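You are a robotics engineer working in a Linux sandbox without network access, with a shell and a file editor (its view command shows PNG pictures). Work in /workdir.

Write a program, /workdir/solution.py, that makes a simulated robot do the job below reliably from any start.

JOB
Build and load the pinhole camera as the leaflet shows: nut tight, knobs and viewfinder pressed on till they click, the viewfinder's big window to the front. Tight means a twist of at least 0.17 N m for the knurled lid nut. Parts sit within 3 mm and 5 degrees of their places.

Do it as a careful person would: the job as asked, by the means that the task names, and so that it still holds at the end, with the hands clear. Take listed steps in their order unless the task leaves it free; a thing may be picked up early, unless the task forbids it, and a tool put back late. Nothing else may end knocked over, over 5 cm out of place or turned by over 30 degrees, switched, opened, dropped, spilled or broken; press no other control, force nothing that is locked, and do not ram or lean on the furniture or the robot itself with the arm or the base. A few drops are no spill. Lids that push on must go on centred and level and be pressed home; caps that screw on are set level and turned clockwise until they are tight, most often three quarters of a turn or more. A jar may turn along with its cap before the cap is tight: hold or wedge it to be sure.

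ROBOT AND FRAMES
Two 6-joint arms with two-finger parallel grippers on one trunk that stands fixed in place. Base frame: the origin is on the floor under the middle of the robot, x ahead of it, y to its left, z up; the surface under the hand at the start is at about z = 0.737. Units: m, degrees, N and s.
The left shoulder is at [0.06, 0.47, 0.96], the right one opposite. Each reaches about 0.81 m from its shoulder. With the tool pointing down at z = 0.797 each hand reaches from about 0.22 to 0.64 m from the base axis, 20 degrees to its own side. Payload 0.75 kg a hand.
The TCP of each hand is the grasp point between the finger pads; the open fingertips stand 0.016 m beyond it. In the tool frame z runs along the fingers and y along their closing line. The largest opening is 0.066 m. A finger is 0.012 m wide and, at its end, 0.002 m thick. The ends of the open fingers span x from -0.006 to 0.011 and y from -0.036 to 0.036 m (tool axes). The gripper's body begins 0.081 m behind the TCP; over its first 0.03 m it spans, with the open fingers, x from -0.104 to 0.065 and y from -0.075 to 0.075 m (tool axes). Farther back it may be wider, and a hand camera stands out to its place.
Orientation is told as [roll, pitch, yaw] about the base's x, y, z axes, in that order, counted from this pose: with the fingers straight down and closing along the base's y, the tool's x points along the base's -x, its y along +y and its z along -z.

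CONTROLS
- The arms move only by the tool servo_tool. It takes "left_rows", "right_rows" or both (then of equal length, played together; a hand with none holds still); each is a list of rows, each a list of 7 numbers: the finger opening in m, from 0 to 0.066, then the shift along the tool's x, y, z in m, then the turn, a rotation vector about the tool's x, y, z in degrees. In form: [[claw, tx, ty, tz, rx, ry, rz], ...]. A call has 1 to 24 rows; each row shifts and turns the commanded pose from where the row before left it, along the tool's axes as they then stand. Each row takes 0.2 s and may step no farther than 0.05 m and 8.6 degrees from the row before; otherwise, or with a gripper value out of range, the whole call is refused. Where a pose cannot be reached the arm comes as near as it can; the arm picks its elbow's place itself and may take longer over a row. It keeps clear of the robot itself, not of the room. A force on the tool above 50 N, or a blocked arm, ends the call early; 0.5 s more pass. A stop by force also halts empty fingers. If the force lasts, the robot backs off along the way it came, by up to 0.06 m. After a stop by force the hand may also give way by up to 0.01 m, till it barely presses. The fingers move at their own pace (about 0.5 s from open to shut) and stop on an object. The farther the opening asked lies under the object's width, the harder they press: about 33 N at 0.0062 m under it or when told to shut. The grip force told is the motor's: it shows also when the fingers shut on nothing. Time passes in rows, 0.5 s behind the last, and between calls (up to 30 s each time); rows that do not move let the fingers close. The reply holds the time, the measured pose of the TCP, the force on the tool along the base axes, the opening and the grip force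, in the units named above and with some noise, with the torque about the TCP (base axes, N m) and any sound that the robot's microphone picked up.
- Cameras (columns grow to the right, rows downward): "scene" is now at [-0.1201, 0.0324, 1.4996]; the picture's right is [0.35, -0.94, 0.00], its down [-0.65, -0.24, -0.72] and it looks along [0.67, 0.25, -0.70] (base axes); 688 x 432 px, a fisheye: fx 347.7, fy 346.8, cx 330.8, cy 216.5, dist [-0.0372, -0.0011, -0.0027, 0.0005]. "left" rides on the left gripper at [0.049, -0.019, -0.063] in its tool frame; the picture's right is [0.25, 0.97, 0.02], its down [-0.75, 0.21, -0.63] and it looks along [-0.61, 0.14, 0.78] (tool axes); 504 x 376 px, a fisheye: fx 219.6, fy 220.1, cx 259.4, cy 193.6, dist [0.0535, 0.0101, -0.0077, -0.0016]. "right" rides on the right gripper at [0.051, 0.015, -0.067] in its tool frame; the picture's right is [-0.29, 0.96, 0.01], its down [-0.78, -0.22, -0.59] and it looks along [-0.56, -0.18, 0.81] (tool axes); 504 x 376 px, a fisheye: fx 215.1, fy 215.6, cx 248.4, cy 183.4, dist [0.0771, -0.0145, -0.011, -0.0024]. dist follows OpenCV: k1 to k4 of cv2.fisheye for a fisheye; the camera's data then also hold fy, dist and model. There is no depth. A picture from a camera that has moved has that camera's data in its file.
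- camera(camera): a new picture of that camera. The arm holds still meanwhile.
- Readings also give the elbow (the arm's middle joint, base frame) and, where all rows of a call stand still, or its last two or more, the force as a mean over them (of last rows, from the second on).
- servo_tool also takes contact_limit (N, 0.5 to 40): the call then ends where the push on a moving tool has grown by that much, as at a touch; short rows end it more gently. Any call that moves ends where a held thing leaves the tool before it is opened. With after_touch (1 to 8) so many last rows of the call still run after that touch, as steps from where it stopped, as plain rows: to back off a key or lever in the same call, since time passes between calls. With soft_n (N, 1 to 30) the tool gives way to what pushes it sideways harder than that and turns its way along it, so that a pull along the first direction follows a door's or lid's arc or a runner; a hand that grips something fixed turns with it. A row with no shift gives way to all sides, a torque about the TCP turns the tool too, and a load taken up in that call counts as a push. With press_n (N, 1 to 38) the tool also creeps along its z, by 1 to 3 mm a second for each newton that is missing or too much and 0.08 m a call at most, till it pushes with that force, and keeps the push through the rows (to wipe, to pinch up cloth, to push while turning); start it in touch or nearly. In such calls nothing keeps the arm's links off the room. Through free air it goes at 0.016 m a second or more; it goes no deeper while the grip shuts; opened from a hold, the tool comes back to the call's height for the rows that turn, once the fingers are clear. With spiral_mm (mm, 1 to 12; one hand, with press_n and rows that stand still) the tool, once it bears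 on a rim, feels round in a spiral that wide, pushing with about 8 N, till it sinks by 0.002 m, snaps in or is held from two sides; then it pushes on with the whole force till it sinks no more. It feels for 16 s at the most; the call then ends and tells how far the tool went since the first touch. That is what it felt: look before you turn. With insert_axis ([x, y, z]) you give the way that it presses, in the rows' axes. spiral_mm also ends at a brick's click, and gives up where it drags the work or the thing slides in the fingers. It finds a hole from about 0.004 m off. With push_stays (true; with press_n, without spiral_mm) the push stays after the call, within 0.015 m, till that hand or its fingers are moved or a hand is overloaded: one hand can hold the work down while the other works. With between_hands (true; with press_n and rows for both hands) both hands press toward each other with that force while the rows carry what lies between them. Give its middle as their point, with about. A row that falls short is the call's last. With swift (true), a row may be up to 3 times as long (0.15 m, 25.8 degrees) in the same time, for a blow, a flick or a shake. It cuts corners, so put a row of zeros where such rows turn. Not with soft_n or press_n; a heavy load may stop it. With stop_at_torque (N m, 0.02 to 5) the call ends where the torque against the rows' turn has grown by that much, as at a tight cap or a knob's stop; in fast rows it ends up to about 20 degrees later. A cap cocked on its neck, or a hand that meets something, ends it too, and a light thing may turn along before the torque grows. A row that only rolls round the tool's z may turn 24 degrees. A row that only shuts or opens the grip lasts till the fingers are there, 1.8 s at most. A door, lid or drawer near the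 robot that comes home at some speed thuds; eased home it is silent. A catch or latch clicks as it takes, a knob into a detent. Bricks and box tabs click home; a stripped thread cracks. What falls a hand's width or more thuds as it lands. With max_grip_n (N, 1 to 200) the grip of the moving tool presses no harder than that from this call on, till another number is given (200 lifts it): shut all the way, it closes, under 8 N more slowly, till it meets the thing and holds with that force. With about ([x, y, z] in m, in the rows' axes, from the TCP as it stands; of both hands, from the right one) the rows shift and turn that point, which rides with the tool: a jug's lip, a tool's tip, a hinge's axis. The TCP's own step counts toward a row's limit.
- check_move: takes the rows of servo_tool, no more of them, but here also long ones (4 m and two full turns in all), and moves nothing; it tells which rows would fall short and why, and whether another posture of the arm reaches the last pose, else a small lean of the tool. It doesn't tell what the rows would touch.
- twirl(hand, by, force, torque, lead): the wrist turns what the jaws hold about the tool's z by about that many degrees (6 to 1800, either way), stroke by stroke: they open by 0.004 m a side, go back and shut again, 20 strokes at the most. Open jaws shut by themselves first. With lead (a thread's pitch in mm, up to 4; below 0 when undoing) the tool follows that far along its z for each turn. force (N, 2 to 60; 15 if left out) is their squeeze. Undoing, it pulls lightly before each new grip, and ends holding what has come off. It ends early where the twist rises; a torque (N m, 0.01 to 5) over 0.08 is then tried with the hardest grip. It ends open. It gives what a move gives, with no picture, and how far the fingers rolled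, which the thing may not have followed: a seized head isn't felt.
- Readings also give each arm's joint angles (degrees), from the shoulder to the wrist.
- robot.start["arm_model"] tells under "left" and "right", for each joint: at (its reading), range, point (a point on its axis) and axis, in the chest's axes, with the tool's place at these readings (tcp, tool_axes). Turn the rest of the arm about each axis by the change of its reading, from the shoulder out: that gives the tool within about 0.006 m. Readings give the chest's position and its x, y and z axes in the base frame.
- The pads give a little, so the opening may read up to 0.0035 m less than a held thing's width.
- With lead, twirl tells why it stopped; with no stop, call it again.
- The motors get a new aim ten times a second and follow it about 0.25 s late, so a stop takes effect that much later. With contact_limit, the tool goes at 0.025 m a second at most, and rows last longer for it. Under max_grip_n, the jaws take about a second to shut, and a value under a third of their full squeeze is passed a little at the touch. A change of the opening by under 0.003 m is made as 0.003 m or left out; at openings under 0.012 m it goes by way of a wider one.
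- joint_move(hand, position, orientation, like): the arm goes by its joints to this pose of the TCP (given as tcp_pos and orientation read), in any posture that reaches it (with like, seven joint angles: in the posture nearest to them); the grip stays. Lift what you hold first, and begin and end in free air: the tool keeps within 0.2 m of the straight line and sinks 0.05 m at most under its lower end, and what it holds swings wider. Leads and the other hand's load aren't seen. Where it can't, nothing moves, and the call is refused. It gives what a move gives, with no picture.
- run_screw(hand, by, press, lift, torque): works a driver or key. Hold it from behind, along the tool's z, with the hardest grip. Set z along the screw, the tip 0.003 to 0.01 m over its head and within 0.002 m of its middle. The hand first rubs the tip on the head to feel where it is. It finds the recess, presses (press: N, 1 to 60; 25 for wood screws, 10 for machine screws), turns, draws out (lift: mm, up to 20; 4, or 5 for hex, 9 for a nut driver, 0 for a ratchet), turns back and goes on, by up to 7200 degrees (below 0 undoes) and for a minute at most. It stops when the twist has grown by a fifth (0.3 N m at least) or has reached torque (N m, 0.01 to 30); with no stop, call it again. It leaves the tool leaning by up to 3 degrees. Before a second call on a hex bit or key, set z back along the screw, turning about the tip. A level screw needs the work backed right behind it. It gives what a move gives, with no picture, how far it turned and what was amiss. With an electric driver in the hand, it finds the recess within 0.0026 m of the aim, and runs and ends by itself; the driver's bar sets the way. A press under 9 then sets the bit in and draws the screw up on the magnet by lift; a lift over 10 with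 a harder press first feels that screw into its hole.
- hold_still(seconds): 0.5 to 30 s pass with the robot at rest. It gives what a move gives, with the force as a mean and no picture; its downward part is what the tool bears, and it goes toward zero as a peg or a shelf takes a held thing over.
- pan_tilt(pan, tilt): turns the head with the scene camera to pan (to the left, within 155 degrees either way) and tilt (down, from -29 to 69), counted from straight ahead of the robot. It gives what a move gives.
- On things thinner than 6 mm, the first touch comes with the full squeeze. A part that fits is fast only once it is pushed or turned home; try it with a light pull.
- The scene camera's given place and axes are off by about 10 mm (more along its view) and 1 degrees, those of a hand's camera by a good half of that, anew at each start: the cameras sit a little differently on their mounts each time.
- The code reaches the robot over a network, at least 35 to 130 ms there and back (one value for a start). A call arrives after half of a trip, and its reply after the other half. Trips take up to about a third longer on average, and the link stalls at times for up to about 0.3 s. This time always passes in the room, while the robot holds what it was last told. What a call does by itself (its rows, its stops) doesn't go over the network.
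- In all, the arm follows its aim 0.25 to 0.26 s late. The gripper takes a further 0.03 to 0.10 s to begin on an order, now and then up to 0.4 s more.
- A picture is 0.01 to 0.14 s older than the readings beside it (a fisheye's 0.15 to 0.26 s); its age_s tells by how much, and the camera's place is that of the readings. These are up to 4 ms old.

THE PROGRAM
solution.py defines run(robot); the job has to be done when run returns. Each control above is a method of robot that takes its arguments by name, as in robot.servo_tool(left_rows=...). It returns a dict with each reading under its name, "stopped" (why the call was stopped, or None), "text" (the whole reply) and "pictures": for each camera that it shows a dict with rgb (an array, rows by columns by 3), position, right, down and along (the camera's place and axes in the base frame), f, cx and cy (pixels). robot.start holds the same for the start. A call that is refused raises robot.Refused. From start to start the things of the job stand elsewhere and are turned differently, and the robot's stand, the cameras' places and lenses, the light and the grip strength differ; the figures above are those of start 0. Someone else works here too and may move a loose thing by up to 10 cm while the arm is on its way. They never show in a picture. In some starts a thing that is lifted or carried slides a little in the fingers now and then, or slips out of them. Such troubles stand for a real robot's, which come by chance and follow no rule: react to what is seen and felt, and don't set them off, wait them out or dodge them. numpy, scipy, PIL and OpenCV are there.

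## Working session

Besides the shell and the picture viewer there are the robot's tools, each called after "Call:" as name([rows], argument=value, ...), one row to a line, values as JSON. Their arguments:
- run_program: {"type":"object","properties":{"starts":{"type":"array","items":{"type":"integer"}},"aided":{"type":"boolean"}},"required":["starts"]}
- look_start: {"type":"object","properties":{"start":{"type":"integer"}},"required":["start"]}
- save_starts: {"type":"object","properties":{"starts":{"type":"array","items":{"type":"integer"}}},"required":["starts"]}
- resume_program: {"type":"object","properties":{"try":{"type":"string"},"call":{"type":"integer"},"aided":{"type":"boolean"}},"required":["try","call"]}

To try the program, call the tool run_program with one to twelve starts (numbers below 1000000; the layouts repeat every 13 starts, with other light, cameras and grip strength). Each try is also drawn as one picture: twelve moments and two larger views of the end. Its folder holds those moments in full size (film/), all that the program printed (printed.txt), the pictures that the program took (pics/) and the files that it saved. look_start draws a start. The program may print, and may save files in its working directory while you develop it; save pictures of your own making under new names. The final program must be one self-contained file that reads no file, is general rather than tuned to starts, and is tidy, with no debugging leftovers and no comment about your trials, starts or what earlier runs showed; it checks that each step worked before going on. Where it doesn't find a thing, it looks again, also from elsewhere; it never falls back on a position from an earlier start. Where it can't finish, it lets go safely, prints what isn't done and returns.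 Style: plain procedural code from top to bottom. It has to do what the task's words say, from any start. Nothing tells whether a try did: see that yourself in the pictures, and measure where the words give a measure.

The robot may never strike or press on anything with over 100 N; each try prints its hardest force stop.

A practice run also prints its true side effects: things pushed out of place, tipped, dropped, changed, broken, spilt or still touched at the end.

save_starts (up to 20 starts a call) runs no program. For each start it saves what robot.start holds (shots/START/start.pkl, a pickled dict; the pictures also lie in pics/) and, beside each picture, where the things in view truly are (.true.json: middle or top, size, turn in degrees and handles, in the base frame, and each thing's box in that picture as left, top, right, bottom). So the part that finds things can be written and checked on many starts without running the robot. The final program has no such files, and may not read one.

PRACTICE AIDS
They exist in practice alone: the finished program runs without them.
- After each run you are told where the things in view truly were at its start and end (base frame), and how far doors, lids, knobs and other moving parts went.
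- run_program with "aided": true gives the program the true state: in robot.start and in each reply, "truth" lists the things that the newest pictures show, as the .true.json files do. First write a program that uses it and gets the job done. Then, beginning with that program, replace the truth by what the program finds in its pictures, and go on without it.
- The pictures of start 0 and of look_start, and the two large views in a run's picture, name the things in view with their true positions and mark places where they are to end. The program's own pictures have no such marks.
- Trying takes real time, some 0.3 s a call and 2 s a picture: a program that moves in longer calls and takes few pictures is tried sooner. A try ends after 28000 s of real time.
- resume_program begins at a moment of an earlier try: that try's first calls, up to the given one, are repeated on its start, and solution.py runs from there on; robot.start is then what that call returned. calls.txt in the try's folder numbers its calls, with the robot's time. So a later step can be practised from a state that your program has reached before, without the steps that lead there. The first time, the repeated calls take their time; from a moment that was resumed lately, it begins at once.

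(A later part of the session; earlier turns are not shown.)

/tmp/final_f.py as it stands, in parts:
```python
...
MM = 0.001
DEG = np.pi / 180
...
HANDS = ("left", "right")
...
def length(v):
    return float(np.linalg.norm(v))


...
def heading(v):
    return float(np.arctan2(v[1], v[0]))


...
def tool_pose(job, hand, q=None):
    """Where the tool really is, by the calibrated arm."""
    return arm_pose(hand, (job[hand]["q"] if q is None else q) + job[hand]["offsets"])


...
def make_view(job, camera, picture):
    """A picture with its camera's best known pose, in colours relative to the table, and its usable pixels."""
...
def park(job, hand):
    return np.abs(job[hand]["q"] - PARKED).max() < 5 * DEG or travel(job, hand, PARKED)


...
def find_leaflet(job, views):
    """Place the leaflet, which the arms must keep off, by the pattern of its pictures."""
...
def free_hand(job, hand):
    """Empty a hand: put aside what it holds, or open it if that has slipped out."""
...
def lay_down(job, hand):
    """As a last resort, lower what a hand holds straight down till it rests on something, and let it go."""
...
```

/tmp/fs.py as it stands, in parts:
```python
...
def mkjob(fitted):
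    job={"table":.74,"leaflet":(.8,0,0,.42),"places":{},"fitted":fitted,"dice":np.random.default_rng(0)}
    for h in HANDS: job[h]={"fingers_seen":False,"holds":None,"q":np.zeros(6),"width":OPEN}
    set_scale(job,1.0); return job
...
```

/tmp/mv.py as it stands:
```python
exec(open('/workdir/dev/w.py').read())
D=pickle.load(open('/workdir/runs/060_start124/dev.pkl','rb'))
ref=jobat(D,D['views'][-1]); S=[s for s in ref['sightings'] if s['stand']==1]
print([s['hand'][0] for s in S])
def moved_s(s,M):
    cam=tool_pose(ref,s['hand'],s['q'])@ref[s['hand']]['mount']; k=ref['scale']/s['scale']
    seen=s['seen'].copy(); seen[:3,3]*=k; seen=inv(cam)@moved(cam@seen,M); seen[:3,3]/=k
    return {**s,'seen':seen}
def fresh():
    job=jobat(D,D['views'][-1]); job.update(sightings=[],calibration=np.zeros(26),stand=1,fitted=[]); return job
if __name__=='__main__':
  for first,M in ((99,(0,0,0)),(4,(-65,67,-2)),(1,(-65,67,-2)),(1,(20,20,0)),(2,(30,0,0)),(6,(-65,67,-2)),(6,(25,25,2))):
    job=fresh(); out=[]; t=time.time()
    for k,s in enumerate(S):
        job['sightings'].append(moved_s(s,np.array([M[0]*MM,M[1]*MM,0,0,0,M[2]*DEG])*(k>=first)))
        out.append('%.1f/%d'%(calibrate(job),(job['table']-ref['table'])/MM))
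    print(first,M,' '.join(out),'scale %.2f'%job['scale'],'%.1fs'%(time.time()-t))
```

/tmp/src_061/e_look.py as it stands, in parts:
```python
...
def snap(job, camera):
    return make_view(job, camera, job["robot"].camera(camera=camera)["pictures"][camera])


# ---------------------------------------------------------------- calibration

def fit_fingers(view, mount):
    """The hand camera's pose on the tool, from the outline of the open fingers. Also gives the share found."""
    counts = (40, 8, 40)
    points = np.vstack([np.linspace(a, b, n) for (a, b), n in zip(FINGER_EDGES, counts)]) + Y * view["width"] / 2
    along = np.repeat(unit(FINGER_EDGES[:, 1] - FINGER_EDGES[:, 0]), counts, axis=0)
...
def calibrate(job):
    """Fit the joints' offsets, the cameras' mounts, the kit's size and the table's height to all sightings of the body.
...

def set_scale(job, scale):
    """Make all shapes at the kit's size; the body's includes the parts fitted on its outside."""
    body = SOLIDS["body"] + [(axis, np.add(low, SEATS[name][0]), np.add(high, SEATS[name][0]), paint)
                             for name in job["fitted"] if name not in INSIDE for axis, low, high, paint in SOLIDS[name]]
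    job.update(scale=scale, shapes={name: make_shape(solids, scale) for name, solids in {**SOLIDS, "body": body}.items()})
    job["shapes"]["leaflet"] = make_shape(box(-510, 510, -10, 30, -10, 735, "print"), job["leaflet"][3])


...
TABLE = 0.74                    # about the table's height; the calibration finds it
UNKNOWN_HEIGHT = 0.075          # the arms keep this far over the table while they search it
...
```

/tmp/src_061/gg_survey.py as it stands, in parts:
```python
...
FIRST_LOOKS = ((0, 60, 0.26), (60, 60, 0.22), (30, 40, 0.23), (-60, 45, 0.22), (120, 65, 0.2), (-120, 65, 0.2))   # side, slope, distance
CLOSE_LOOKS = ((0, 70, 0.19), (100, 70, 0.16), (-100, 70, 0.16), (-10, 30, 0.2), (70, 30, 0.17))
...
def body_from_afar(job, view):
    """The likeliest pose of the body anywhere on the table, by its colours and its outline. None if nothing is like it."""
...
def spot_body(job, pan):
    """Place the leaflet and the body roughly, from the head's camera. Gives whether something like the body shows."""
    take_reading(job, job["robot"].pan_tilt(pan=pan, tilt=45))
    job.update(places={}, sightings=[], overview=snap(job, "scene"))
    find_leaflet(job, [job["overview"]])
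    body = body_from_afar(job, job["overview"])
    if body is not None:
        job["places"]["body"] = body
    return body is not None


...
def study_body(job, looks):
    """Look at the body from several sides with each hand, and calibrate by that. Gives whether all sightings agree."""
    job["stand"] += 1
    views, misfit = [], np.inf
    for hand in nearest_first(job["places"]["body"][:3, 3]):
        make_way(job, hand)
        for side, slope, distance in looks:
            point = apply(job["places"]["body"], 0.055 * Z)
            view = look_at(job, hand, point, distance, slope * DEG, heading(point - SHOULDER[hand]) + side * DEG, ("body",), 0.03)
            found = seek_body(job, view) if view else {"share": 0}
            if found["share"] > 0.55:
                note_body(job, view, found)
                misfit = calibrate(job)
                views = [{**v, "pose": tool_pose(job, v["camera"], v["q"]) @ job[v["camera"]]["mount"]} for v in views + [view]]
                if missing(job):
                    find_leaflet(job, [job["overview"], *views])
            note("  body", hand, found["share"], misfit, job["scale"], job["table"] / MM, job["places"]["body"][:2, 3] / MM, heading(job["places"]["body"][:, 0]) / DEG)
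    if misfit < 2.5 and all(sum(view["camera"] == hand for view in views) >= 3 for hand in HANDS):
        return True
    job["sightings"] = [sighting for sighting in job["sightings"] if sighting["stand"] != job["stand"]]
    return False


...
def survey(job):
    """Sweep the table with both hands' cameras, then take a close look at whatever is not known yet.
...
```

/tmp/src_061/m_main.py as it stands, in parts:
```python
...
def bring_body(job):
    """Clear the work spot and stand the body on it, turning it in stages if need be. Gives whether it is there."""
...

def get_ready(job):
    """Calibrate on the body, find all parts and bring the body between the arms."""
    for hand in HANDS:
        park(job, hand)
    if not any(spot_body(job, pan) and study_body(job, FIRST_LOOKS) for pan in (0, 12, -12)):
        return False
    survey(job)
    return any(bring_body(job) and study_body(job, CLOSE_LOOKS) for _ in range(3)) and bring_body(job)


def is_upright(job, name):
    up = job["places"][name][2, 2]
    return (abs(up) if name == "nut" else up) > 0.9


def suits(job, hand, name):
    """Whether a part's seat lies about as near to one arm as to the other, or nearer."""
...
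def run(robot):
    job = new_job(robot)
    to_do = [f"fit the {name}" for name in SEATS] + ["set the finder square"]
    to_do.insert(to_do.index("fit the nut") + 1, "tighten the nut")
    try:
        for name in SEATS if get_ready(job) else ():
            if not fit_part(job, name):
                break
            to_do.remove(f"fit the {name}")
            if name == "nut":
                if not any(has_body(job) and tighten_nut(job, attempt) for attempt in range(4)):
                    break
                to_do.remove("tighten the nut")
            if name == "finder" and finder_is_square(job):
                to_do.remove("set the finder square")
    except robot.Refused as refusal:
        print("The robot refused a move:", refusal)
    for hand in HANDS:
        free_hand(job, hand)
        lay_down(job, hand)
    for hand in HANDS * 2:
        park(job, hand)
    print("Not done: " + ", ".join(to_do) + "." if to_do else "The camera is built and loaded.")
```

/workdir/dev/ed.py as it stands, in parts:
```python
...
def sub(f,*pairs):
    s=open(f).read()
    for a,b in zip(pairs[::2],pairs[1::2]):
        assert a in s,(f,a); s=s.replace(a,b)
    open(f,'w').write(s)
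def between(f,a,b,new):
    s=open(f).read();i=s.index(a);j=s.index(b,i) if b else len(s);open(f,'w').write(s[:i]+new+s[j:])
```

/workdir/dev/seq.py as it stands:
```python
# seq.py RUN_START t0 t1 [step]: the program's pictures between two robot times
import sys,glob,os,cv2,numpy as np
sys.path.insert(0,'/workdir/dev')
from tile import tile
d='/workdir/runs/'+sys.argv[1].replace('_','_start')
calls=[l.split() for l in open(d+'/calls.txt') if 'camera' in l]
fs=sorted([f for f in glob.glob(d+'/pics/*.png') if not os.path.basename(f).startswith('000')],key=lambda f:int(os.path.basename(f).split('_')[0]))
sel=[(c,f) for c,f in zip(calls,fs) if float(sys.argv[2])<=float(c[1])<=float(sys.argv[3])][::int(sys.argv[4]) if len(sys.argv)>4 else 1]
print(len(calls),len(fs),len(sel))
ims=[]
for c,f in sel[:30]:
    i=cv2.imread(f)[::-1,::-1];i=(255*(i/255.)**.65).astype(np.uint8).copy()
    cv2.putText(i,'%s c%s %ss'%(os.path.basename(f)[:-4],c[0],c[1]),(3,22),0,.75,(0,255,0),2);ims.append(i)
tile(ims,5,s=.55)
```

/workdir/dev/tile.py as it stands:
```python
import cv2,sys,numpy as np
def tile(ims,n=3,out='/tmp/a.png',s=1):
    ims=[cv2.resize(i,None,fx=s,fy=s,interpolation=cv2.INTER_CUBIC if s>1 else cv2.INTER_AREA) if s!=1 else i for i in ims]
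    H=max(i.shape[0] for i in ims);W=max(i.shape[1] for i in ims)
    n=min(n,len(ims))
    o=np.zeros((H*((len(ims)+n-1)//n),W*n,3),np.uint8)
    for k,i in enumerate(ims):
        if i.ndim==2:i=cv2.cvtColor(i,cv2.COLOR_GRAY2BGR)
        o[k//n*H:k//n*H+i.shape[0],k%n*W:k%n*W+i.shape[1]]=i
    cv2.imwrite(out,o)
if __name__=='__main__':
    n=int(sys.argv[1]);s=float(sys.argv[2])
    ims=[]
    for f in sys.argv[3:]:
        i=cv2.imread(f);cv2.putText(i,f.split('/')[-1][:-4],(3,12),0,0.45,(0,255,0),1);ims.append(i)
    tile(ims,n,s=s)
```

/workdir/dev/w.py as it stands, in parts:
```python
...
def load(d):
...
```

```bash
cd /workdir && export OMP_NUM_THREADS=1 OPENBLAS_NUM_THREADS=1; for f in runs/0[3-6]*/notes.txt; do awk -v f=$f '$2=="body" && ($3=="left"||$3=="right") {s=s" "$5; if($5!="inf"&&$5>m)m=$5} END{if(m>1.9)print substr(f,6,13),s}' $f; done | cut -c1-230
python3 - <<'EOF'
exec(open('/workdir/dev/ed.py').read())
sub('src/e_look.py','''def set_scale(job, scale):''','''def reconcile(job):
    """Calibrate. Where the sightings disagree, see whether the body was moved between two of them. Gives the misfit that is left."""
    sightings, start, stand = job["sightings"], job["calibration"], job["stand"]

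    def misfit_if_moved(first):
        later = [{**sighting, "stand": sighting["stand"] + 1} for sighting in sightings[first:]]
        job.update(calibration=start, sightings=sightings[:first] + later, stand=stand + 1)
        return calibrate(job)

    misfit = calibrate(job)
    if misfit > MOST_MISFIT:
        misfit = misfit_if_moved(min(range(len(sightings)), key=lambda first: misfit_if_moved(first) * (1.4 if first else 1)))
    return misfit


def uncalibrate(job):
    """Give up all that the sightings of the body have told."""
    job.update(calibration=np.zeros(26), sightings=[], table=TABLE, unknown_height=UNKNOWN_HEIGHT)
    for hand in HANDS:
        job[hand].update(offsets=np.zeros(6), mount=job[hand]["finger_mount"])
    set_scale(job, 1.0)


def set_scale(job, scale):''',
'''# ---------------------------------------------------------------- calibration

''','''# ---------------------------------------------------------------- calibration

MOST_MISFIT = 2.3               # up to which sightings agree


''')
sub('src/gg_survey.py','''    job.update(places={}, sightings=[], overview=snap(job, "scene"))
''','''    job.update(places={}, overview=snap(job, "scene"))
''','misfit = calibrate(job)','misfit = reconcile(job)',
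'''    if misfit < 2.5 and all(sum(view["camera"] == hand for view in views) >= 3 for hand in HANDS):
        return True
    job["sightings"] = [sighting for sighting in job["sightings"] if sighting["stand"] != job["stand"]]
    return False
''','''            if np.inf > misfit > 4 * MOST_MISFIT:
                return False
    hands = [sighting["hand"] for sighting in job["sightings"] if sighting["stand"] == job["stand"]]
    return misfit < 1.1 * MOST_MISFIT and all(hand in hands and sum(view["camera"] == hand for view in views) >= 3 for hand in HANDS)
''')
between('src/m_main.py','def get_ready(job):','def is_upright','''def get_ready(job):
    """Calibrate on the body, find all parts and bring the body between the arms. If the sightings disagree, begin anew."""
    for pan in (0, 12, -12, 6, -6):
        for hand in HANDS:
            free_hand(job, hand)
            lay_down(job, hand)
            park(job, hand)
        uncalibrate(job)
        if spot_body(job, pan) and study_body(job, FIRST_LOOKS):
            survey(job)
            if bring_body(job) and study_body(job, CLOSE_LOOKS) and bring_body(job):
                return True
    return False


''')
EOF
python3 build.py && python3 dev/lint.py; sed -i 's/(calibrate(job),/(reconcile(job),/; s/S=\[s for s in ref\[.sightings.\] if s\[.stand.\]==1\]/S=ref["sightings"]/' /tmp/mv.py; python3 - <<'EOF'
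s=open('/tmp/mv.py').read()
s=s.replace("job['sightings'].append(moved_s(s,np.array([M[0]*MM,M[1]*MM,0,0,0,M[2]*DEG])*(k>=first)))","job['stand']+=k==12; job['sightings'].append({**moved_s(s,np.array([M[0]*MM,M[1]*MM,0,0,0,M[2]*DEG])*(k>=first and (k<12)==(first<12))),'stand':job['stand']})")
s=s.replace("(6,(25,25,2)))","(6,(25,25,2)),(9,(10,0,5)),(14,(40,0,5)),(17,(8,0,0)))").replace("'scale %.2f'%job['scale']","''.join(str(x['stand']) for x in job['sightings']),'err',[round(length((tool_pose(job,x['hand'],x['q'])-tool_pose(ref,x['hand'],x['q']))[:3,3])/MM,1) for x in (S[13],S[-1])]")
open('/tmp/mv.py','w').write(s)
EOF
python3 /tmp/mv.py
```

```text
031_start63/n  0.0605 0.293 0.291 0.283 15.8 17.8 17.3 17.2 16.9 16.5 16 15.5 0.0272 0.301 0.319 0.331 0.385 0.398 0.391 0.395 0.444 0.464 0.461 0.462 0.471 0.486 0.483 0.479 0.531 0.567 0.57 0.571 0.565 0.582
032_start75/n  0.2 0.346 37.3 41.2 38.3 42.8 40.9 39.4 37.8 36.7 35.6 34.5 0.126 0.32 0.417 0.543 0.603 0.67 0.644 0.739 0.752 0.761 0.764 0.762 0.803 0.96 1.07 1.09 1.13 1.26 1.4 1.39 1.42 1.51
034_start92/n  0.187 0.455 0.565 14.5 23.2 22.6 21.6 20.5 19.7 19.2 18.6 18 0.157 0.427 0.475 0.534 0.788 0.889 0.862 0.845 0.84 0.953 0.942 0.932 0.949 0.941 0.949 0.932 0.989 1.08 1.15 1.16 1.17 1.25
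035_start24/n  0.0958 0.301 0.351 0.351 0.472 0.478 0.466 0.464 0.455 0.505 0.505 0.505 0.5 16.7 15.2 15.8 15.6 15.2 14.9 14.6 14.2 14 0.574 0.569 0.588 0.619 0.632 0.626 0.643 0.649 0.687 0.715
037_start31/n  0.063 0.417 0.597 0.746 0.826 0.793 0.765 0.781 0.782 0.887 0.911 0.92 1.05 23.2 23.8 23.4 22.9 22.4 22 21.5 21.1 20.7 1.12 1.27 1.36 1.41 1.44 1.43 1.44 1.42 1.41 1.42
043_start2/no  0.201 0.252 0.346 16.9 16.9 17.5 16.6 16 16.8 16.6 16.6 16.1 0.225 0.357 0.554 0.693 0.799 0.815 0.797 0.804 0.873 0.898 0.891 0.874 0.878 0.917 0.9 0.917 0.941 0.948 0.966 0.983 1.05 1.07
043_start3/no  0.103 0.332 0.441 0.469 22.1 22.9 21.9 19.6 19.6 19 18.4 17.9 0.177 0.235 0.367 0.595 0.736 0.73 0.721 0.72 0.708 0.827 0.807 0.826 0.83 0.853 0.851 0.859 0.937 1.02 1.07 1.16 1.26 1.27
044_start2/no  0.201 0.265 0.379 0.452 0.541 0.596 0.59 0.659 0.685 0.757 0.757 0.749 0.769 16.5 16.8 16.7 16.3 16 15.7 15.4 15.1 14.8 0.751 0.79 0.803 0.809 0.871 0.924 0.942 0.973 1.06 1.07
044_start7/no  0.362 0.422 0.59 17.9 18.5 17.6 16.9 16.3 15.8 16.2 15.8 15.3 0.376 0.516 0.528 0.717 0.702 0.779 0.762 0.753 0.792 0.815 0.834 0.83 0.819 0.827 0.82 0.819 0.831 1.09 1.23 1.4 1.42 1.44
044_start9/no  0.107 0.256 21.4 24.1 24.8 24.8 23.7 23.8 23.9 23.9 23.4 22.7 0.062 0.275 0.318 0.384 0.406 0.492 0.489 0.65 0.666 0.728 0.715 0.712 0.999 1.07 1.1 1.16 1.24 1.25 1.24 1.22 1.23 1.23
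048_start11/n  0.0736 0.28 0.288 0.304 0.304 15 14.4 13.8 13.3 13.1 13.1 13.1 0.0302 0.257 0.302 0.364 0.359 0.455 0.449 0.451 0.45 0.463 0.463 0.463 0.456 0.49 0.494 0.513 0.546 0.562 0.582 0.577 0.577 0.579
048_start7/no  0.368 0.381 0.525 0.804 0.8 0.91 0.883 0.882 0.932 0.976 0.967 0.974 0.959 22.1 19.9 19.9 19.5 19 18.7 18.3 18 17.6 1.17 1.34 1.53 1.59 1.63 1.65 1.64 1.62 1.61 1.6
060_start142/  0.0892 0.231 0.416 0.432 0.464 0.508 0.534 0.532 0.714 0.865 0.899 0.886 0.893 3.02 3.41 3.33 3.33 3.29 3.24 3.2 3.15 3.09 0.885 0.886 0.912 0.961 0.973 0.999 1.02 1.11 1.12 1.19
2999 lines
unused {'run'} | long lines 0 | lines 2999
['l', 'l', 'l', 'l', 'l', 'l', 'r', 'r', 'r', 'r', 'r', 'r', 'l', 'l', 'l', 'l', 'l', 'r', 'r', 'r', 'r', 'r']
99 (0, 0, 0) 0.1/10 0.3/-1 0.4/1 0.5/1 0.5/0 0.5/0 0.6/0 0.6/0 0.6/0 0.7/0 0.7/0 0.7/0 0.7/0 0.7/0 0.7/0 0.8/0 0.8/-1 1.1/-1 1.2/0 1.3/0 1.4/0 1.4/0 1111111111112222222222 err [0.0, 0.0] 6.2s
4 (-65, 67, -2) 0.1/10 0.3/-1 0.4/1 0.5/1 0.5/0 0.5/0 0.5/0 0.5/0 0.6/0 0.7/0 0.7/0 0.7/0 0.7/0 0.7/0 0.7/0 0.7/0 0.7/0 1.1/0 1.2/0 1.3/0 1.3/0 1.4/0 1111222222223333333333 err [0.3, 0.2] 9.0s
1 (-65, 67, -2) 0.1/10 0.2/10 0.3/1 0.4/0 0.4/0 0.5/0 0.5/0 0.5/0 0.6/0 0.7/0 0.7/0 0.7/0 0.7/0 0.7/0 0.7/0 0.7/0 0.7/0 1.1/0 1.2/0 1.3/0 1.3/0 1.4/0 1222222222223333333333 err [0.2, 0.2] 11.1s
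1 (20, 20, 0) 0.1/10 0.2/10 0.3/1 0.4/0 0.4/0 0.5/0 0.5/0 0.5/0 0.6/0 0.7/0 0.7/0 0.7/0 0.7/0 0.7/0 0.7/0 0.7/0 0.8/-1 1.1/0 1.2/0 1.3/0 1.3/0 1.4/0 1222222222223333333333 err [0.1, 0.1] 11.8s
2 (30, 0, 0) 0.1/10 0.3/-1 0.3/0 0.4/1 0.4/0 0.5/0 0.5/0 0.6/0 0.6/0 0.7/0 0.7/0 0.7/0 0.7/0 0.7/0 0.7/0 0.8/0 0.8/-1 1.1/-1 1.2/0 1.3/0 1.3/0 1.4/0 1122222222223333333333 err [0.1, 0.0] 9.2s
6 (-65, 67, -2) 0.1/10 0.3/-1 0.4/1 0.5/1 0.5/0 0.5/0 1.1/1 0.5/0 0.6/0 0.6/0 0.6/0 0.7/0 0.7/0 0.6/0 0.7/0 0.7/0 0.7/0 1.1/0 1.2/0 1.3/0 1.3/0 1.4/0 1111112222223333333333 err [0.6, 0.6] 14.0s
6 (25, 25, 2) 0.1/10 0.3/-1 0.4/1 0.5/1 0.5/0 0.5/0 0.6/0 0.6/0 0.6/0 0.7/0 0.7/0 0.7/0 0.7/0 0.7/0 0.7/0 0.7/0 0.7/0 1.0/0 1.1/0 1.2/0 1.3/0 1.3/0 1111111111112222233333 err [27.0, 2.5] 23.7s
9 (10, 0, 5) 0.1/10 0.3/-1 0.4/1 0.5/1 0.5/0 0.5/0 0.6/0 0.6/0 0.6/0 0.7/0 0.7/0 0.7/0 0.7/0 0.7/0 0.7/0 0.7/0 0.7/-1 1.1/-1 1.2/-1 1.3/0 1.4/0 1.4/0 1111111112223333333333 err [0.3, 0.2] 13.3s
14 (40, 0, 5) 0.1/10 0.3/-1 0.4/1 0.5/1 0.5/0 0.5/0 0.6/0 0.6/0 0.6/0 0.7/0 0.7/0 0.7/0 0.7/0 0.7/0 0.7/0 0.7/0 0.8/-1 1.1/-1 1.2/0 1.3/0 1.3/0 1.4/0 1111111111112233333333 err [0.1, 0.1] 20.5s
17 (8, 0, 0) 0.1/10 0.3/-1 0.4/1 0.5/1 0.5/0 0.5/0 0.6/0 0.6/0 0.6/0 0.7/0 0.7/0 0.7/0 0.7/0 0.7/0 0.7/0 0.8/0 0.8/-1 2.1/0 1.1/0 1.3/0 1.3/0 1.4/0 1111111111112222233333 err [0.5, 0.5] 20.4s
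```

```bash
cd /workdir && export OMP_NUM_THREADS=1 OPENBLAS_NUM_THREADS=1; python3 - <<'EOF'
exec(open('/workdir/dev/ed.py').read())
sub('src/gg_survey.py','views, misfit = [], np.inf','views, misfit = [], 0.0','if np.inf > misfit > 4 * MOST_MISFIT:','if misfit > 4 * MOST_MISFIT:')
between('src/m_main.py','def get_ready(job):','def is_upright','''def stand_back(job):
    """Empty both hands and park them."""
    for hand in HANDS:
        free_hand(job, hand)
        lay_down(job, hand)
    for hand in HANDS * 2:
        park(job, hand)


def get_ready(job):
    """Calibrate on the body, find all parts and bring the body between the arms. If the sightings disagree, begin anew."""
    for pan in (0, 12, -12, 6, -6):
        stand_back(job)
        if spot_body(job, pan) and study_body(job, FIRST_LOOKS):
            survey(job)
            if any(bring_body(job) for _ in range(2)) and study_body(job, CLOSE_LOOKS) and bring_body(job):
                return True
        stand_back(job)
        uncalibrate(job)
    return False


''')
sub('src/m_main.py','''        print("The robot refused a move:", refusal)
    for hand in HANDS:
        free_hand(job, hand)
        lay_down(job, hand)
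    for hand in HANDS * 2:
        park(job, hand)
''','''        print("The robot refused a move:", refusal)
    stand_back(job)
''')
EOF
python3 build.py && python3 dev/lint.py; cat > /tmp/sc.py <<'EOF'
exec(open('/tmp/fs.py').read().split("if __name__")[0])
for n in('008','047','049'):
  f='/workdir/runs/061_start150/pics/%s_scene.json'%n
  for table,scale in((.74,1),(.62,1.2)):
    job=mkjob([]); job['table']=table; set_scale(job,scale)
    v=make_view(job,'scene',{**json.load(open(f)),'rgb':np.ascontiguousarray(cv2.imread(f[:-4]+'png')[...,::-1])})
    def note(*a): print(a[1][:5],end=' ')
    find_leaflet(job,[v]); b=body_from_afar(job,v)
    print(n,table,np.round(job['leaflet'],2),None if b is None else ((b[:2,3]).round(3),round(heading(b[:,0])/DEG)))
EOF
python3 /tmp/sc.py; sed -n 79,101p src/gg_survey.py; sed -n 128,176p src/f_space.py; ps aux --sort=-%cpu | head -4 | cut -c1-150
```

```text
3002 lines
unused {'run'} | long lines 0 | lines 3002
[39, 37, 36, 35, 33] 008 0.74 [ 0.8   0.08 -1.69  0.44] (array([ 0.59, -0.01]), -168)
[56, 49, 48, 34, 28] 008 0.62 [ 0.94  0.09 -1.71  0.51] (array([ 0.7 , -0.01]), -168)
[37, 33, 15, 14, 13] 047 0.74 [ 0.8   0.08 -1.7   0.44] (array([0.53, 0.06]), -168)
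[54, 50, 38, 22, 20] 047 0.62 [ 0.94  0.08 -1.68  0.51] (array([0.62, 0.06]), -168)
[38, 17, 16, 15, 12] 049 0.74 [ 0.79  0.08 -1.69  0.44] (array([0.52, 0.06]), -168)
[55, 51, 41, 25, 24] 049 0.62 [ 0.94  0.09 -1.68  0.51] (array([0.62, 0.07]), -168)
def study_body(job, looks):
    """Look at the body from several sides with each hand, and calibrate by that. Gives whether all sightings agree."""
    job["stand"] += 1
    views, misfit = [], 0.0
    for hand in nearest_first(job["places"]["body"][:3, 3]):
        make_way(job, hand)
        for side, slope, distance in looks:
            point = apply(job["places"]["body"], 0.055 * Z)
            view = look_at(job, hand, point, distance, slope * DEG, heading(point - SHOULDER[hand]) + side * DEG, ("body",), 0.03)
            found = seek_body(job, view) if view else {"share": 0}
            if found["share"] > 0.55:
                note_body(job, view, found)
                misfit = reconcile(job)
                views = [{**v, "pose": tool_pose(job, v["camera"], v["q"]) @ job[v["camera"]]["mount"]} for v in views + [view]]
                if missing(job):
                    find_leaflet(job, [job["overview"], *views])
            note("  body", hand, found["share"], misfit, job["scale"], job["table"] / MM, job["places"]["body"][:2, 3] / MM, heading(job["places"]["body"][:, 0]) / DEG)
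            if misfit > 4 * MOST_MISFIT:
                return False
    hands = [sighting["hand"] for sighting in job["sightings"] if sighting["stand"] == job["stand"]]
    return misfit < 1.1 * MOST_MISFIT and all(hand in hands and sum(view["camera"] == hand for view in views) >= 3 for hand in HANDS)


    for _ in range(extra):
        yield np.clip(q + (job["dice"].normal(size=6) - np.eye(6)[1]) * (0.12, 0.12, 0.18, 0.1, 0.1, 0.1), LOWEST, HIGHEST)


def route(job, hand, goal):
    """A path to joint angles, higher or wider where the direct one passes close to something. None if all are blocked."""
    start = job[hand]["q"]
    ends = [(q, arm_clearance(job, hand, q)) for q in (start, goal)]
    for wanted, extra in ((0.035, 0), (0.02, 20), (0.008, 40)) if arms_apart(job, hand, goal) > 4 * MM else ():
        if is_clear(job, hand, start, goal, ends, wanted):
            return [(start + goal) / 2, goal]
        corners = ([], [])
        for pair in zip(detours(job, hand, start, extra), detours(job, hand, goal, extra)):
            for side, (end, corner) in enumerate(zip((start, goal), pair)):
                if is_clear(job, hand, end, corner, ends, wanted):
                    corners[side].append(corner)
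                    for partner in corners[1 - side][:14]:
                        first, second = (partner, corner) if side else (corner, partner)
                        if is_clear(job, hand, first, second, ends, wanted):
                            return [first] * 3 + [second] * 3 + [(second + 2 * goal) / 3, goal]
    note("  no path", hand)
    return None


def back_off(job, hand):
    """Draw an arm back a little from what it pushes against."""
    arm = job[hand]
    push = arm["aim_q"] - arm["lead"] - arm["q"]
    drive(job, hand, [arm["q"] - push * 0.015 / max(0.015, np.abs(push) @ JOINT_LEVERS)], 0.01, free=False)


def heave(job, hand, shoulder):
    """Raise the shoulder a little past an angle while the elbow lifts too, the tool keeping its direction, and let both rest."""
    q, tool = job[hand]["q"], tool_pose(job, hand)
    swung = tool_pose(job, hand, np.array([q[0], shoulder - 2.5 * DEG, q[2] - 2.5 * DEG, *q[3:]]))
    goal = angles_for(job, hand, shift(apply(swung - tool, -WRIST * Z)) @ tool, 5 * DEG)
    return goal is None or drive(job, hand, [(q + goal) / 2, goal], 0.008) and relax(job, hand)


def haul(job, hand, path):
    """Follow a path with the heavy body, in stairs: the friction of a shoulder that lifts over a slack elbow reads as a collision."""
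    for start, end in zip([job[hand]["q"]] + path, path):
        stairs = int(np.ceil((start[1] - end[1]) / (6 * DEG)))
        for q in np.linspace(start, end, max(stairs, 1) + 1)[1:] if np.any(start != end) else ():
            if not ((stairs <= 0 or heave(job, hand, q[1])) and drive(job, hand, [q], 0.012)):
                return False
    return True


USER       PID %CPU %MEM    VSZ   RSS TTY      STAT START   TIME COMMAND
root         1  0.5  0.3  69240 15792 ?        S<Ll Jan04  12:33 /process_api --firecracker-init --addr 0.0.0.0:2024 --max-ws-buffer-size 32768 --bloc
root     18228  0.3  0.0      0     0 ?        I    11:48   2:16 [kdamond.0]
```

```bash
cd /workdir && cp solution.py /tmp/final_g.py && rm -rf /tmp/src_062 && cp -r src /tmp/src_062
```

```text
(no output)
```

Call:
run_program(starts=[161,163,164,165,166,167,168,169,170,175])

```text
start 161: the program ran to its end; ended at 1997 s after 991 calls; force stops 0; side effects: none; picture: runs/062_start161/film.png
truly, at the start (base frame, m): pinhole camera body middle [0.56, 0.027, 0.785], turned -1.0 degrees; film roll middle [0.657, 0.125, 0.771], turned 71.0 degrees; empty spool middle [0.416, 0.112, 0.771], turned -15.0 degrees; frame mask middle [0.572, 0.314, 0.776], turned -120.0 degrees; pinhole plate middle [0.536, 0.335, 0.776], turned -120.0 degrees; shutter slide middle [0.5, 0.356, 0.778], turned 60.0 degrees; camera lid middle [0.6, -0.241, 0.748], turned -105.0 degrees; knurled lid nut middle [0.548, -0.058, 0.747], turned 126.0 degrees; winding knob middle [0.468, -0.189, 0.758], turned 21.0 degrees; winding knob middle [0.485, -0.228, 0.758], turned -78.0 degrees; viewfinder middle [0.542, 0.122, 0.751], turned 15.0 degrees; knob holder middle [0.476, -0.209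, 0.75], turned -67.0 degrees; slide holder middle [0.535, 0.336, 0.749], turned -120.0 degrees
truly, at the end (base frame, m): pinhole camera body middle [0.323, -0.003, 0.785], turned -77.0 degrees; shutter slide middle [0.296, -0.009, 0.793], turned -77.0 degrees; camera lid middle [0.327, -0.002, 0.817], turned -77.0 degrees; knurled lid nut middle [0.324, -0.003, 0.824], turned 172.0 degrees; winding knob middle [0.344, -0.053, 0.818], turned 42.0 degrees; winding knob middle [0.32, 0.052, 0.818], turned 47.0 degrees; viewfinder middle [0.32, 0.026, 0.828], turned -77.0 degrees
Searching for the parts.
The nut holds against a twist of 0.33 N m.
The viewfinder is turned by 0.5 degrees against the body.
The camera is built and loaded.

start 163: the program ran to its end; ended at 1879 s after 971 calls; force stops 0; side effects: none; picture: runs/062_start163/film.png
truly, at the start (base frame, m): pinhole camera body middle [0.572, 0.004, 0.791], turned -166.0 degrees; film roll middle [0.487, -0.278, 0.775], turned 73.0 degrees; empty spool middle [0.665, 0.129, 0.775], turned -80.0 degrees; frame mask middle [0.546, 0.324, 0.781], turned 91.0 degrees; pinhole plate middle [0.497, 0.323, 0.781], turned -89.0 degrees; shutter slide middle [0.449, 0.322, 0.783], turned -89.0 degrees; camera lid middle [0.384, -0.082, 0.75], turned -163.0 degrees; knurled lid nut middle [0.56, -0.111, 0.749], turned -178.0 degrees; winding knob middle [0.55, -0.193, 0.762], turned 73.0 degrees; winding knob middle [0.561, -0.239, 0.762], turned 167.0 degrees; viewfinder middle [0.483, 0.234, 0.754], turned 164.0 degrees; knob holder middle [0.556, -0.216, 0.752], turned -76.0 degrees; slide holder middle [0.499, 0.323, 0.751], turned -89.0 degrees
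truly, at the end (base frame, m): pinhole camera body middle [0.314, 0.001, 0.791], turned -80.0 degrees; shutter slide middle [0.284, -0.005, 0.8], turned -80.0 degrees; camera lid middle [0.318, 0.001, 0.827], turned -80.0 degrees; knurled lid nut middle [0.316, 0.001, 0.834], turned 118.0 degrees; winding knob middle [0.334, -0.057, 0.828], turned 100.0 degrees; winding knob middle [0.314, 0.061, 0.828], turned 119.0 degrees; viewfinder middle [0.313, 0.032, 0.839], turned -81.0 degrees
Searching for the parts.
The nut holds against a twist of 0.28 N m.
The viewfinder is turned by 0.5 degrees against the body.
The camera is built and loaded.

start 164: the program ran to its end; ended at 2148 s after 1093 calls; force stops 0; side effects: none; picture: runs/062_start164/film.png
truly, at the start (base frame, m): pinhole camera body middle [0.595, 0.1, 0.776], turned -89.0 degrees; film roll middle [0.563, 0.273, 0.762], turned 139.0 degrees; empty spool middle [0.529, 0.353, 0.762], turned -170.0 degrees; frame mask middle [0.474, 0.384, 0.767], turned 82.0 degrees; pinhole plate middle [0.429, 0.39, 0.767], turned -98.0 degrees; shutter slide middle [0.385, 0.396, 0.769], turned -98.0 degrees; camera lid middle [0.556, -0.261, 0.738], turned -21.0 degrees; knurled lid nut middle [0.455, 0.027, 0.737], turned -101.0 degrees; winding knob middle [0.598, -0.114, 0.745], turned 2.0 degrees; winding knob middle [0.401, -0.204, 0.749], turned -11.0 degrees; viewfinder middle [0.657, 0.236, 0.741], turned 150.0 degrees; knob holder middle [0.41, -0.184, 0.74], turned -114.0 degrees; slide holder middle [0.431, 0.39, 0.739], turned -98.0 degrees
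truly, at the end (base frame, m): pinhole camera body middle [0.332, 0.003, 0.776], turned -78.0 degrees; shutter slide middle [0.304, -0.004, 0.785], turned -78.0 degrees; camera lid middle [0.336, 0.003, 0.81], turned -78.0 degrees; knurled lid nut middle [0.333, 0.003, 0.816], turned 8.0 degrees; winding knob middle [0.33, 0.059, 0.811], turned 143.0 degrees; winding knob middle [0.354, -0.05, 0.811], turned 11.0 degrees; viewfinder middle [0.33, 0.031, 0.821], turned -75.0 degrees; slide holder middle [0.431, 0.39, 0.739], turned -98.0 degrees
Searching for the parts.
Searching for the body.
The nut holds against a twist of 0.31 N m.
The viewfinder is turned by 2.0 degrees against the body.
The camera is built and loaded.

start 165: the program ran to its end; ended at 2048 s after 1045 calls; force stops 0; side effects: none; picture: runs/062_start165/film.png
truly, at the start (base frame, m): pinhole camera body middle [0.577, 0.067, 0.792], turned -20.0 degrees; film roll middle [0.645, 0.188, 0.777], turned -105.0 degrees; empty spool middle [0.568, -0.254, 0.777], turned -175.0 degrees; pinhole plate middle [0.572, 0.341, 0.782], turned -89.0 degrees; shutter slide middle [0.526, 0.341, 0.784], turned -89.0 degrees; camera lid middle [0.679, -0.237, 0.754], turned 113.0 degrees; knurled lid nut middle [0.528, -0.158, 0.753], turned -16.0 degrees; winding knob middle [0.448, -0.196, 0.765], turned 169.0 degrees; winding knob middle [0.436, -0.237, 0.765], turned 30.0 degrees; viewfinder middle [0.454, 0.042, 0.758], turned 73.0 degrees; knob holder middle [0.442, -0.217, 0.756], turned -107.0 degrees
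truly, at the end (base frame, m): pinhole camera body middle [0.319, -0.002, 0.792], turned -76.0 degrees; shutter slide middle [0.291, -0.009, 0.8], turned -76.0 degrees; camera lid middle [0.322, -0.001, 0.824], turned -76.0 degrees; knurled lid nut middle [0.321, -0.002, 0.831], turned 1.0 degrees; winding knob middle [0.315, 0.053, 0.825], turned 172.0 degrees; winding knob middle [0.341, -0.052, 0.825], turned 63.0 degrees; viewfinder middle [0.316, 0.027, 0.835], turned -78.0 degrees
Searching for the parts.
Searching for the body.
The nut holds against a twist of 0.37 N m.
The viewfinder is turned by 1.5 degrees against the body.
The camera is built and loaded.

start 166: the program ran to its end; ended at 2011 s after 1048 calls; force stops 0; side effects: none; picture: runs/062_start166/film.png
truly, at the start (base frame, m): pinhole camera body middle [0.541, 0.093, 0.796], turned 27.0 degrees; film roll middle [0.434, -0.296, 0.781], turned -48.0 degrees; empty spool middle [0.408, 0.137, 0.781], turned 92.0 degrees; frame mask middle [0.514, 0.291, 0.786], turned 64.0 degrees; pinhole plate middle [0.473, 0.312, 0.786], turned -116.0 degrees; shutter slide middle [0.432, 0.332, 0.788], turned -116.0 degrees; camera lid middle [0.656, -0.264, 0.757], turned 52.0 degrees; knurled lid nut middle [0.461, -0.06, 0.756], turned 67.0 degrees; winding knob middle [0.475, -0.158, 0.768], turned 180.0 degrees; winding knob middle [0.454, -0.198, 0.768], turned -121.0 degrees; knob holder middle [0.464, -0.178, 0.759], turned -117.0 degrees; slide holder middle [0.474, 0.311, 0.758], turned -116.0 degrees
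truly, at the end (base frame, m): pinhole camera body middle [0.322, 0.002, 0.796], turned -75.0 degrees; shutter slide middle [0.293, -0.005, 0.804], turned -75.0 degrees; camera lid middle [0.325, 0.003, 0.83], turned -75.0 degrees; knurled lid nut middle [0.323, 0.003, 0.837], turned -84.0 degrees; winding knob middle [0.346, -0.05, 0.831], turned -152.0 degrees; winding knob middle [0.316, 0.06, 0.831], turned -124.0 degrees; viewfinder middle [0.317, 0.032, 0.841], turned -75.0 degrees; slide holder middle [0.473, 0.312, 0.758], turned -116.0 degrees
Searching for the parts.
Searching for the nut.
The nut holds against a twist of 0.39 N m.
The viewfinder is turned by 1.0 degrees against the body.
The camera is built and loaded.

start 167: the program ran to its end; ended at 2184 s after 1112 calls; force stops 0; side effects: none; picture: runs/062_start167/film.png
truly, at the start (base frame, m): pinhole camera body middle [0.435, -0.299, 0.786], turned 92.0 degrees; film roll middle [0.381, 0.046, 0.771], turned -98.0 degrees; empty spool middle [0.517, -0.105, 0.771], turned -12.0 degrees; frame mask middle [0.559, 0.206, 0.776], turned 90.0 degrees; pinhole plate middle [0.513, 0.207, 0.776], turned -90.0 degrees; shutter slide middle [0.468, 0.207, 0.778], turned -92.0 degrees; camera lid middle [0.755, -0.321, 0.747], turned 21.0 degrees; winding knob middle [0.53, -0.288, 0.754], turned -49.0 degrees; winding knob middle [0.509, -0.385, 0.758], turned 170.0 degrees; viewfinder middle [0.614, 0.104, 0.751], turned -10.0 degrees; knob holder middle [0.514, -0.364, 0.749], turned -102.0 degrees; slide holder middle [0.515, 0.207, 0.748], turned -90.0 degrees
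truly, at the end (base frame, m): pinhole camera body middle [0.33, 0.012, 0.786], turned -61.0 degrees; shutter slide middle [0.304, -0.002, 0.795], turned -61.0 degrees; camera lid middle [0.333, 0.014, 0.82], turned -61.0 degrees; knurled lid nut middle [0.332, 0.013, 0.827], turned -49.0 degrees; winding knob middle [0.311, 0.066, 0.821], turned 129.0 degrees; winding knob middle [0.366, -0.032, 0.821], turned -147.0 degrees; viewfinder middle [0.319, 0.04, 0.831], turned -61.0 degrees
Searching for the parts.
The nut holds against a twist of 0.30 N m.
The viewfinder is turned by 0.5 degrees against the body.
The camera is built and loaded.

start 168: the program ran to its end; ended at 2019 s after 1029 calls; force stops 0; side effects: none; picture: runs/062_start168/film.png
truly, at the start (base frame, m): pinhole camera body middle [0.452, -0.083, 0.791], turned -7.0 degrees; film roll middle [0.625, -0.181, 0.776], turned 51.0 degrees; empty spool middle [0.557, 0.209, 0.776], turned 126.0 degrees; frame mask middle [0.454, 0.227, 0.781], turned 149.0 degrees; pinhole plate middle [0.431, 0.189, 0.781], turned -31.0 degrees; shutter slide middle [0.408, 0.151, 0.783], turned 149.0 degrees; camera lid middle [0.702, -0.287, 0.751], turned -67.0 degrees; knurled lid nut middle [0.636, -0.096, 0.75], turned -52.0 degrees; winding knob middle [0.568, -0.293, 0.763], turned 69.0 degrees; winding knob middle [0.602, -0.323, 0.763], turned -93.0 degrees; viewfinder middle [0.532, 0.096, 0.755], turned -166.0 degrees; slide holder middle [0.431, 0.188, 0.752], turned -31.0 degrees
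truly, at the end (base frame, m): pinhole camera body middle [0.327, 0.001, 0.791], turned -72.0 degrees; shutter slide middle [0.299, -0.008, 0.8], turned -72.0 degrees; camera lid middle [0.331, 0.002, 0.826], turned -72.0 degrees; knurled lid nut middle [0.328, 0.001, 0.833], turned -135.0 degrees; winding knob middle [0.319, 0.059, 0.827], turned 175.0 degrees; winding knob middle [0.355, -0.051, 0.827], turned -47.0 degrees; viewfinder middle [0.322, 0.031, 0.838], turned -73.0 degrees
Searching for the parts.
The nut holds against a twist of 0.31 N m.
The viewfinder is turned by 0.5 degrees against the body.
The camera is built and loaded.

start 169: the program ran to its end; ended at 2428 s after 1154 calls; force stops 0; side effects: none; picture: runs/062_start169/film.png
truly, at the start (base frame, m): pinhole camera body middle [0.385, 0.053, 0.786], turned 62.0 degrees; film roll middle [0.633, 0.232, 0.77], turned 52.0 degrees; empty spool middle [0.454, 0.02, 0.77], turned 8.0 degrees; frame mask middle [0.57, 0.325, 0.775], turned 119.0 degrees; pinhole plate middle [0.53, 0.303, 0.775], turned -61.0 degrees; shutter slide middle [0.485, 0.278, 0.778], turned -63.0 degrees; camera lid middle [0.697, -0.274, 0.745], turned -51.0 degrees; knurled lid nut middle [0.667, -0.104, 0.743], turned 87.0 degrees; winding knob middle [0.643, -0.127, 0.752], turned -46.0 degrees; winding knob middle [0.522, -0.344, 0.752], turned -71.0 degrees; viewfinder middle [0.562, 0.194, 0.748], turned -72.0 degrees; knob holder middle [0.569, -0.249, 0.747], turned 91.0 degrees; slide holder middle [0.529, 0.302, 0.746], turned -61.0 degrees
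truly, at the end (base frame, m): pinhole camera body middle [0.317, 0.008, 0.786], turned -75.0 degrees; shutter slide middle [0.287, 0.0, 0.795], turned -75.0 degrees; camera lid middle [0.321, 0.009, 0.821], turned -75.0 degrees; knurled lid nut middle [0.318, 0.008, 0.829], turned -124.0 degrees; winding knob middle [0.342, -0.047, 0.822], turned 166.0 degrees; winding knob middle [0.312, 0.068, 0.822], turned 114.0 degrees; viewfinder middle [0.313, 0.039, 0.834], turned -75.0 degrees
Searching for the parts.
Searching for the nut.
Searching for the nut.
Searching for the nut.
Searching for the slide holder, the knob holder, the nut, the knob, the second knob, the finder.
The nut holds against a twist of 0.35 N m.
The viewfinder is turned by 0.5 degrees against the body.
The camera is built and loaded.

start 170: the program ran to its end; ended at 1778 s after 927 calls; force stops 0; side effects: none; picture: runs/062_start170/film.png
truly, at the start (base frame, m): pinhole camera body middle [0.374, 0.069, 0.785], turned -111.0 degrees; film roll middle [0.61, 0.034, 0.771], turned -104.0 degrees; empty spool middle [0.424, -0.004, 0.771], turned 93.0 degrees; frame mask middle [0.631, 0.28, 0.776], turned 83.0 degrees; pinhole plate middle [0.586, 0.286, 0.776], turned -97.0 degrees; shutter slide middle [0.541, 0.292, 0.778], turned -98.0 degrees; camera lid middle [0.652, -0.403, 0.747], turned -11.0 degrees; knurled lid nut middle [0.498, -0.026, 0.746], turned 40.0 degrees; winding knob middle [0.577, -0.236, 0.758], turned 46.0 degrees; winding knob middle [0.569, -0.279, 0.758], turned 76.0 degrees; viewfinder middle [0.578, 0.204, 0.75], turned -105.0 degrees; slide holder middle [0.588, 0.286, 0.748], turned -97.0 degrees
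truly, at the end (base frame, m): pinhole camera body middle [0.32, 0.005, 0.785], turned -77.0 degrees; shutter slide middle [0.292, -0.001, 0.794], turned -77.0 degrees; camera lid middle [0.324, 0.006, 0.819], turned -77.0 degrees; knurled lid nut middle [0.322, 0.005, 0.826], turned -111.0 degrees; winding knob middle [0.343, -0.047, 0.82], turned -170.0 degrees; winding knob middle [0.317, 0.062, 0.82], turned 50.0 degrees; viewfinder middle [0.317, 0.034, 0.83], turned -77.0 degrees
Searching for the parts.
The nut holds against a twist of 0.30 N m.
The viewfinder is turned by 0.0 degrees against the body.
The camera is built and loaded.

start 175: the program ran to its end; ended at 1951 s after 949 calls; force stops 0; side effects: none; picture: runs/062_start175/film.png
truly, at the start (base frame, m): pinhole camera body middle [0.499, 0.166, 0.788], turned 109.0 degrees; film roll middle [0.732, 0.355, 0.773], turned -72.0 degrees; empty spool middle [0.722, -0.263, 0.773], turned -102.0 degrees; frame mask middle [0.5, 0.384, 0.778], turned 120.0 degrees; pinhole plate middle [0.461, 0.361, 0.778], turned -60.0 degrees; shutter slide middle [0.417, 0.336, 0.78], turned -60.0 degrees; camera lid middle [0.632, 0.118, 0.748], turned 114.0 degrees; knurled lid nut middle [0.463, -0.053, 0.747], turned 46.0 degrees; winding knob middle [0.538, -0.191, 0.759], turned 62.0 degrees; winding knob middle [0.561, -0.232, 0.759], turned 1.0 degrees; viewfinder middle [0.624, 0.285, 0.752], turned 36.0 degrees; slide holder middle [0.46, 0.361, 0.749], turned -60.0 degrees; knob holder middle [0.549, -0.212, 0.75], turned -61.0 degrees
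truly, at the end (base frame, m): pinhole camera body middle [0.327, 0.003, 0.788], turned -76.0 degrees; shutter slide middle [0.298, -0.005, 0.797], turned -76.0 degrees; camera lid middle [0.331, 0.004, 0.823], turned -76.0 degrees; knurled lid nut middle [0.329, 0.003, 0.831], turned 126.0 degrees; winding knob middle [0.323, 0.063, 0.825], turned 180.0 degrees; winding knob middle [0.351, -0.052, 0.825], turned 30.0 degrees; viewfinder middle [0.324, 0.034, 0.836], turned -77.0 degrees; slide holder middle [0.459, 0.36, 0.749], turned -60.0 degrees
Searching for the parts.
The nut holds against a twist of 0.43 N m.
The viewfinder is turned by 0.5 degrees against the body.
The camera is built and loaded.
```

```bash
cd /workdir && python3 dev/inside.py 062 && cp /tmp/a.png /tmp/inside062.png; python3 dev/seq.py 062_164 270 470 && cp /tmp/a.png /tmp/s164.png
```

```text
168 168 16
```

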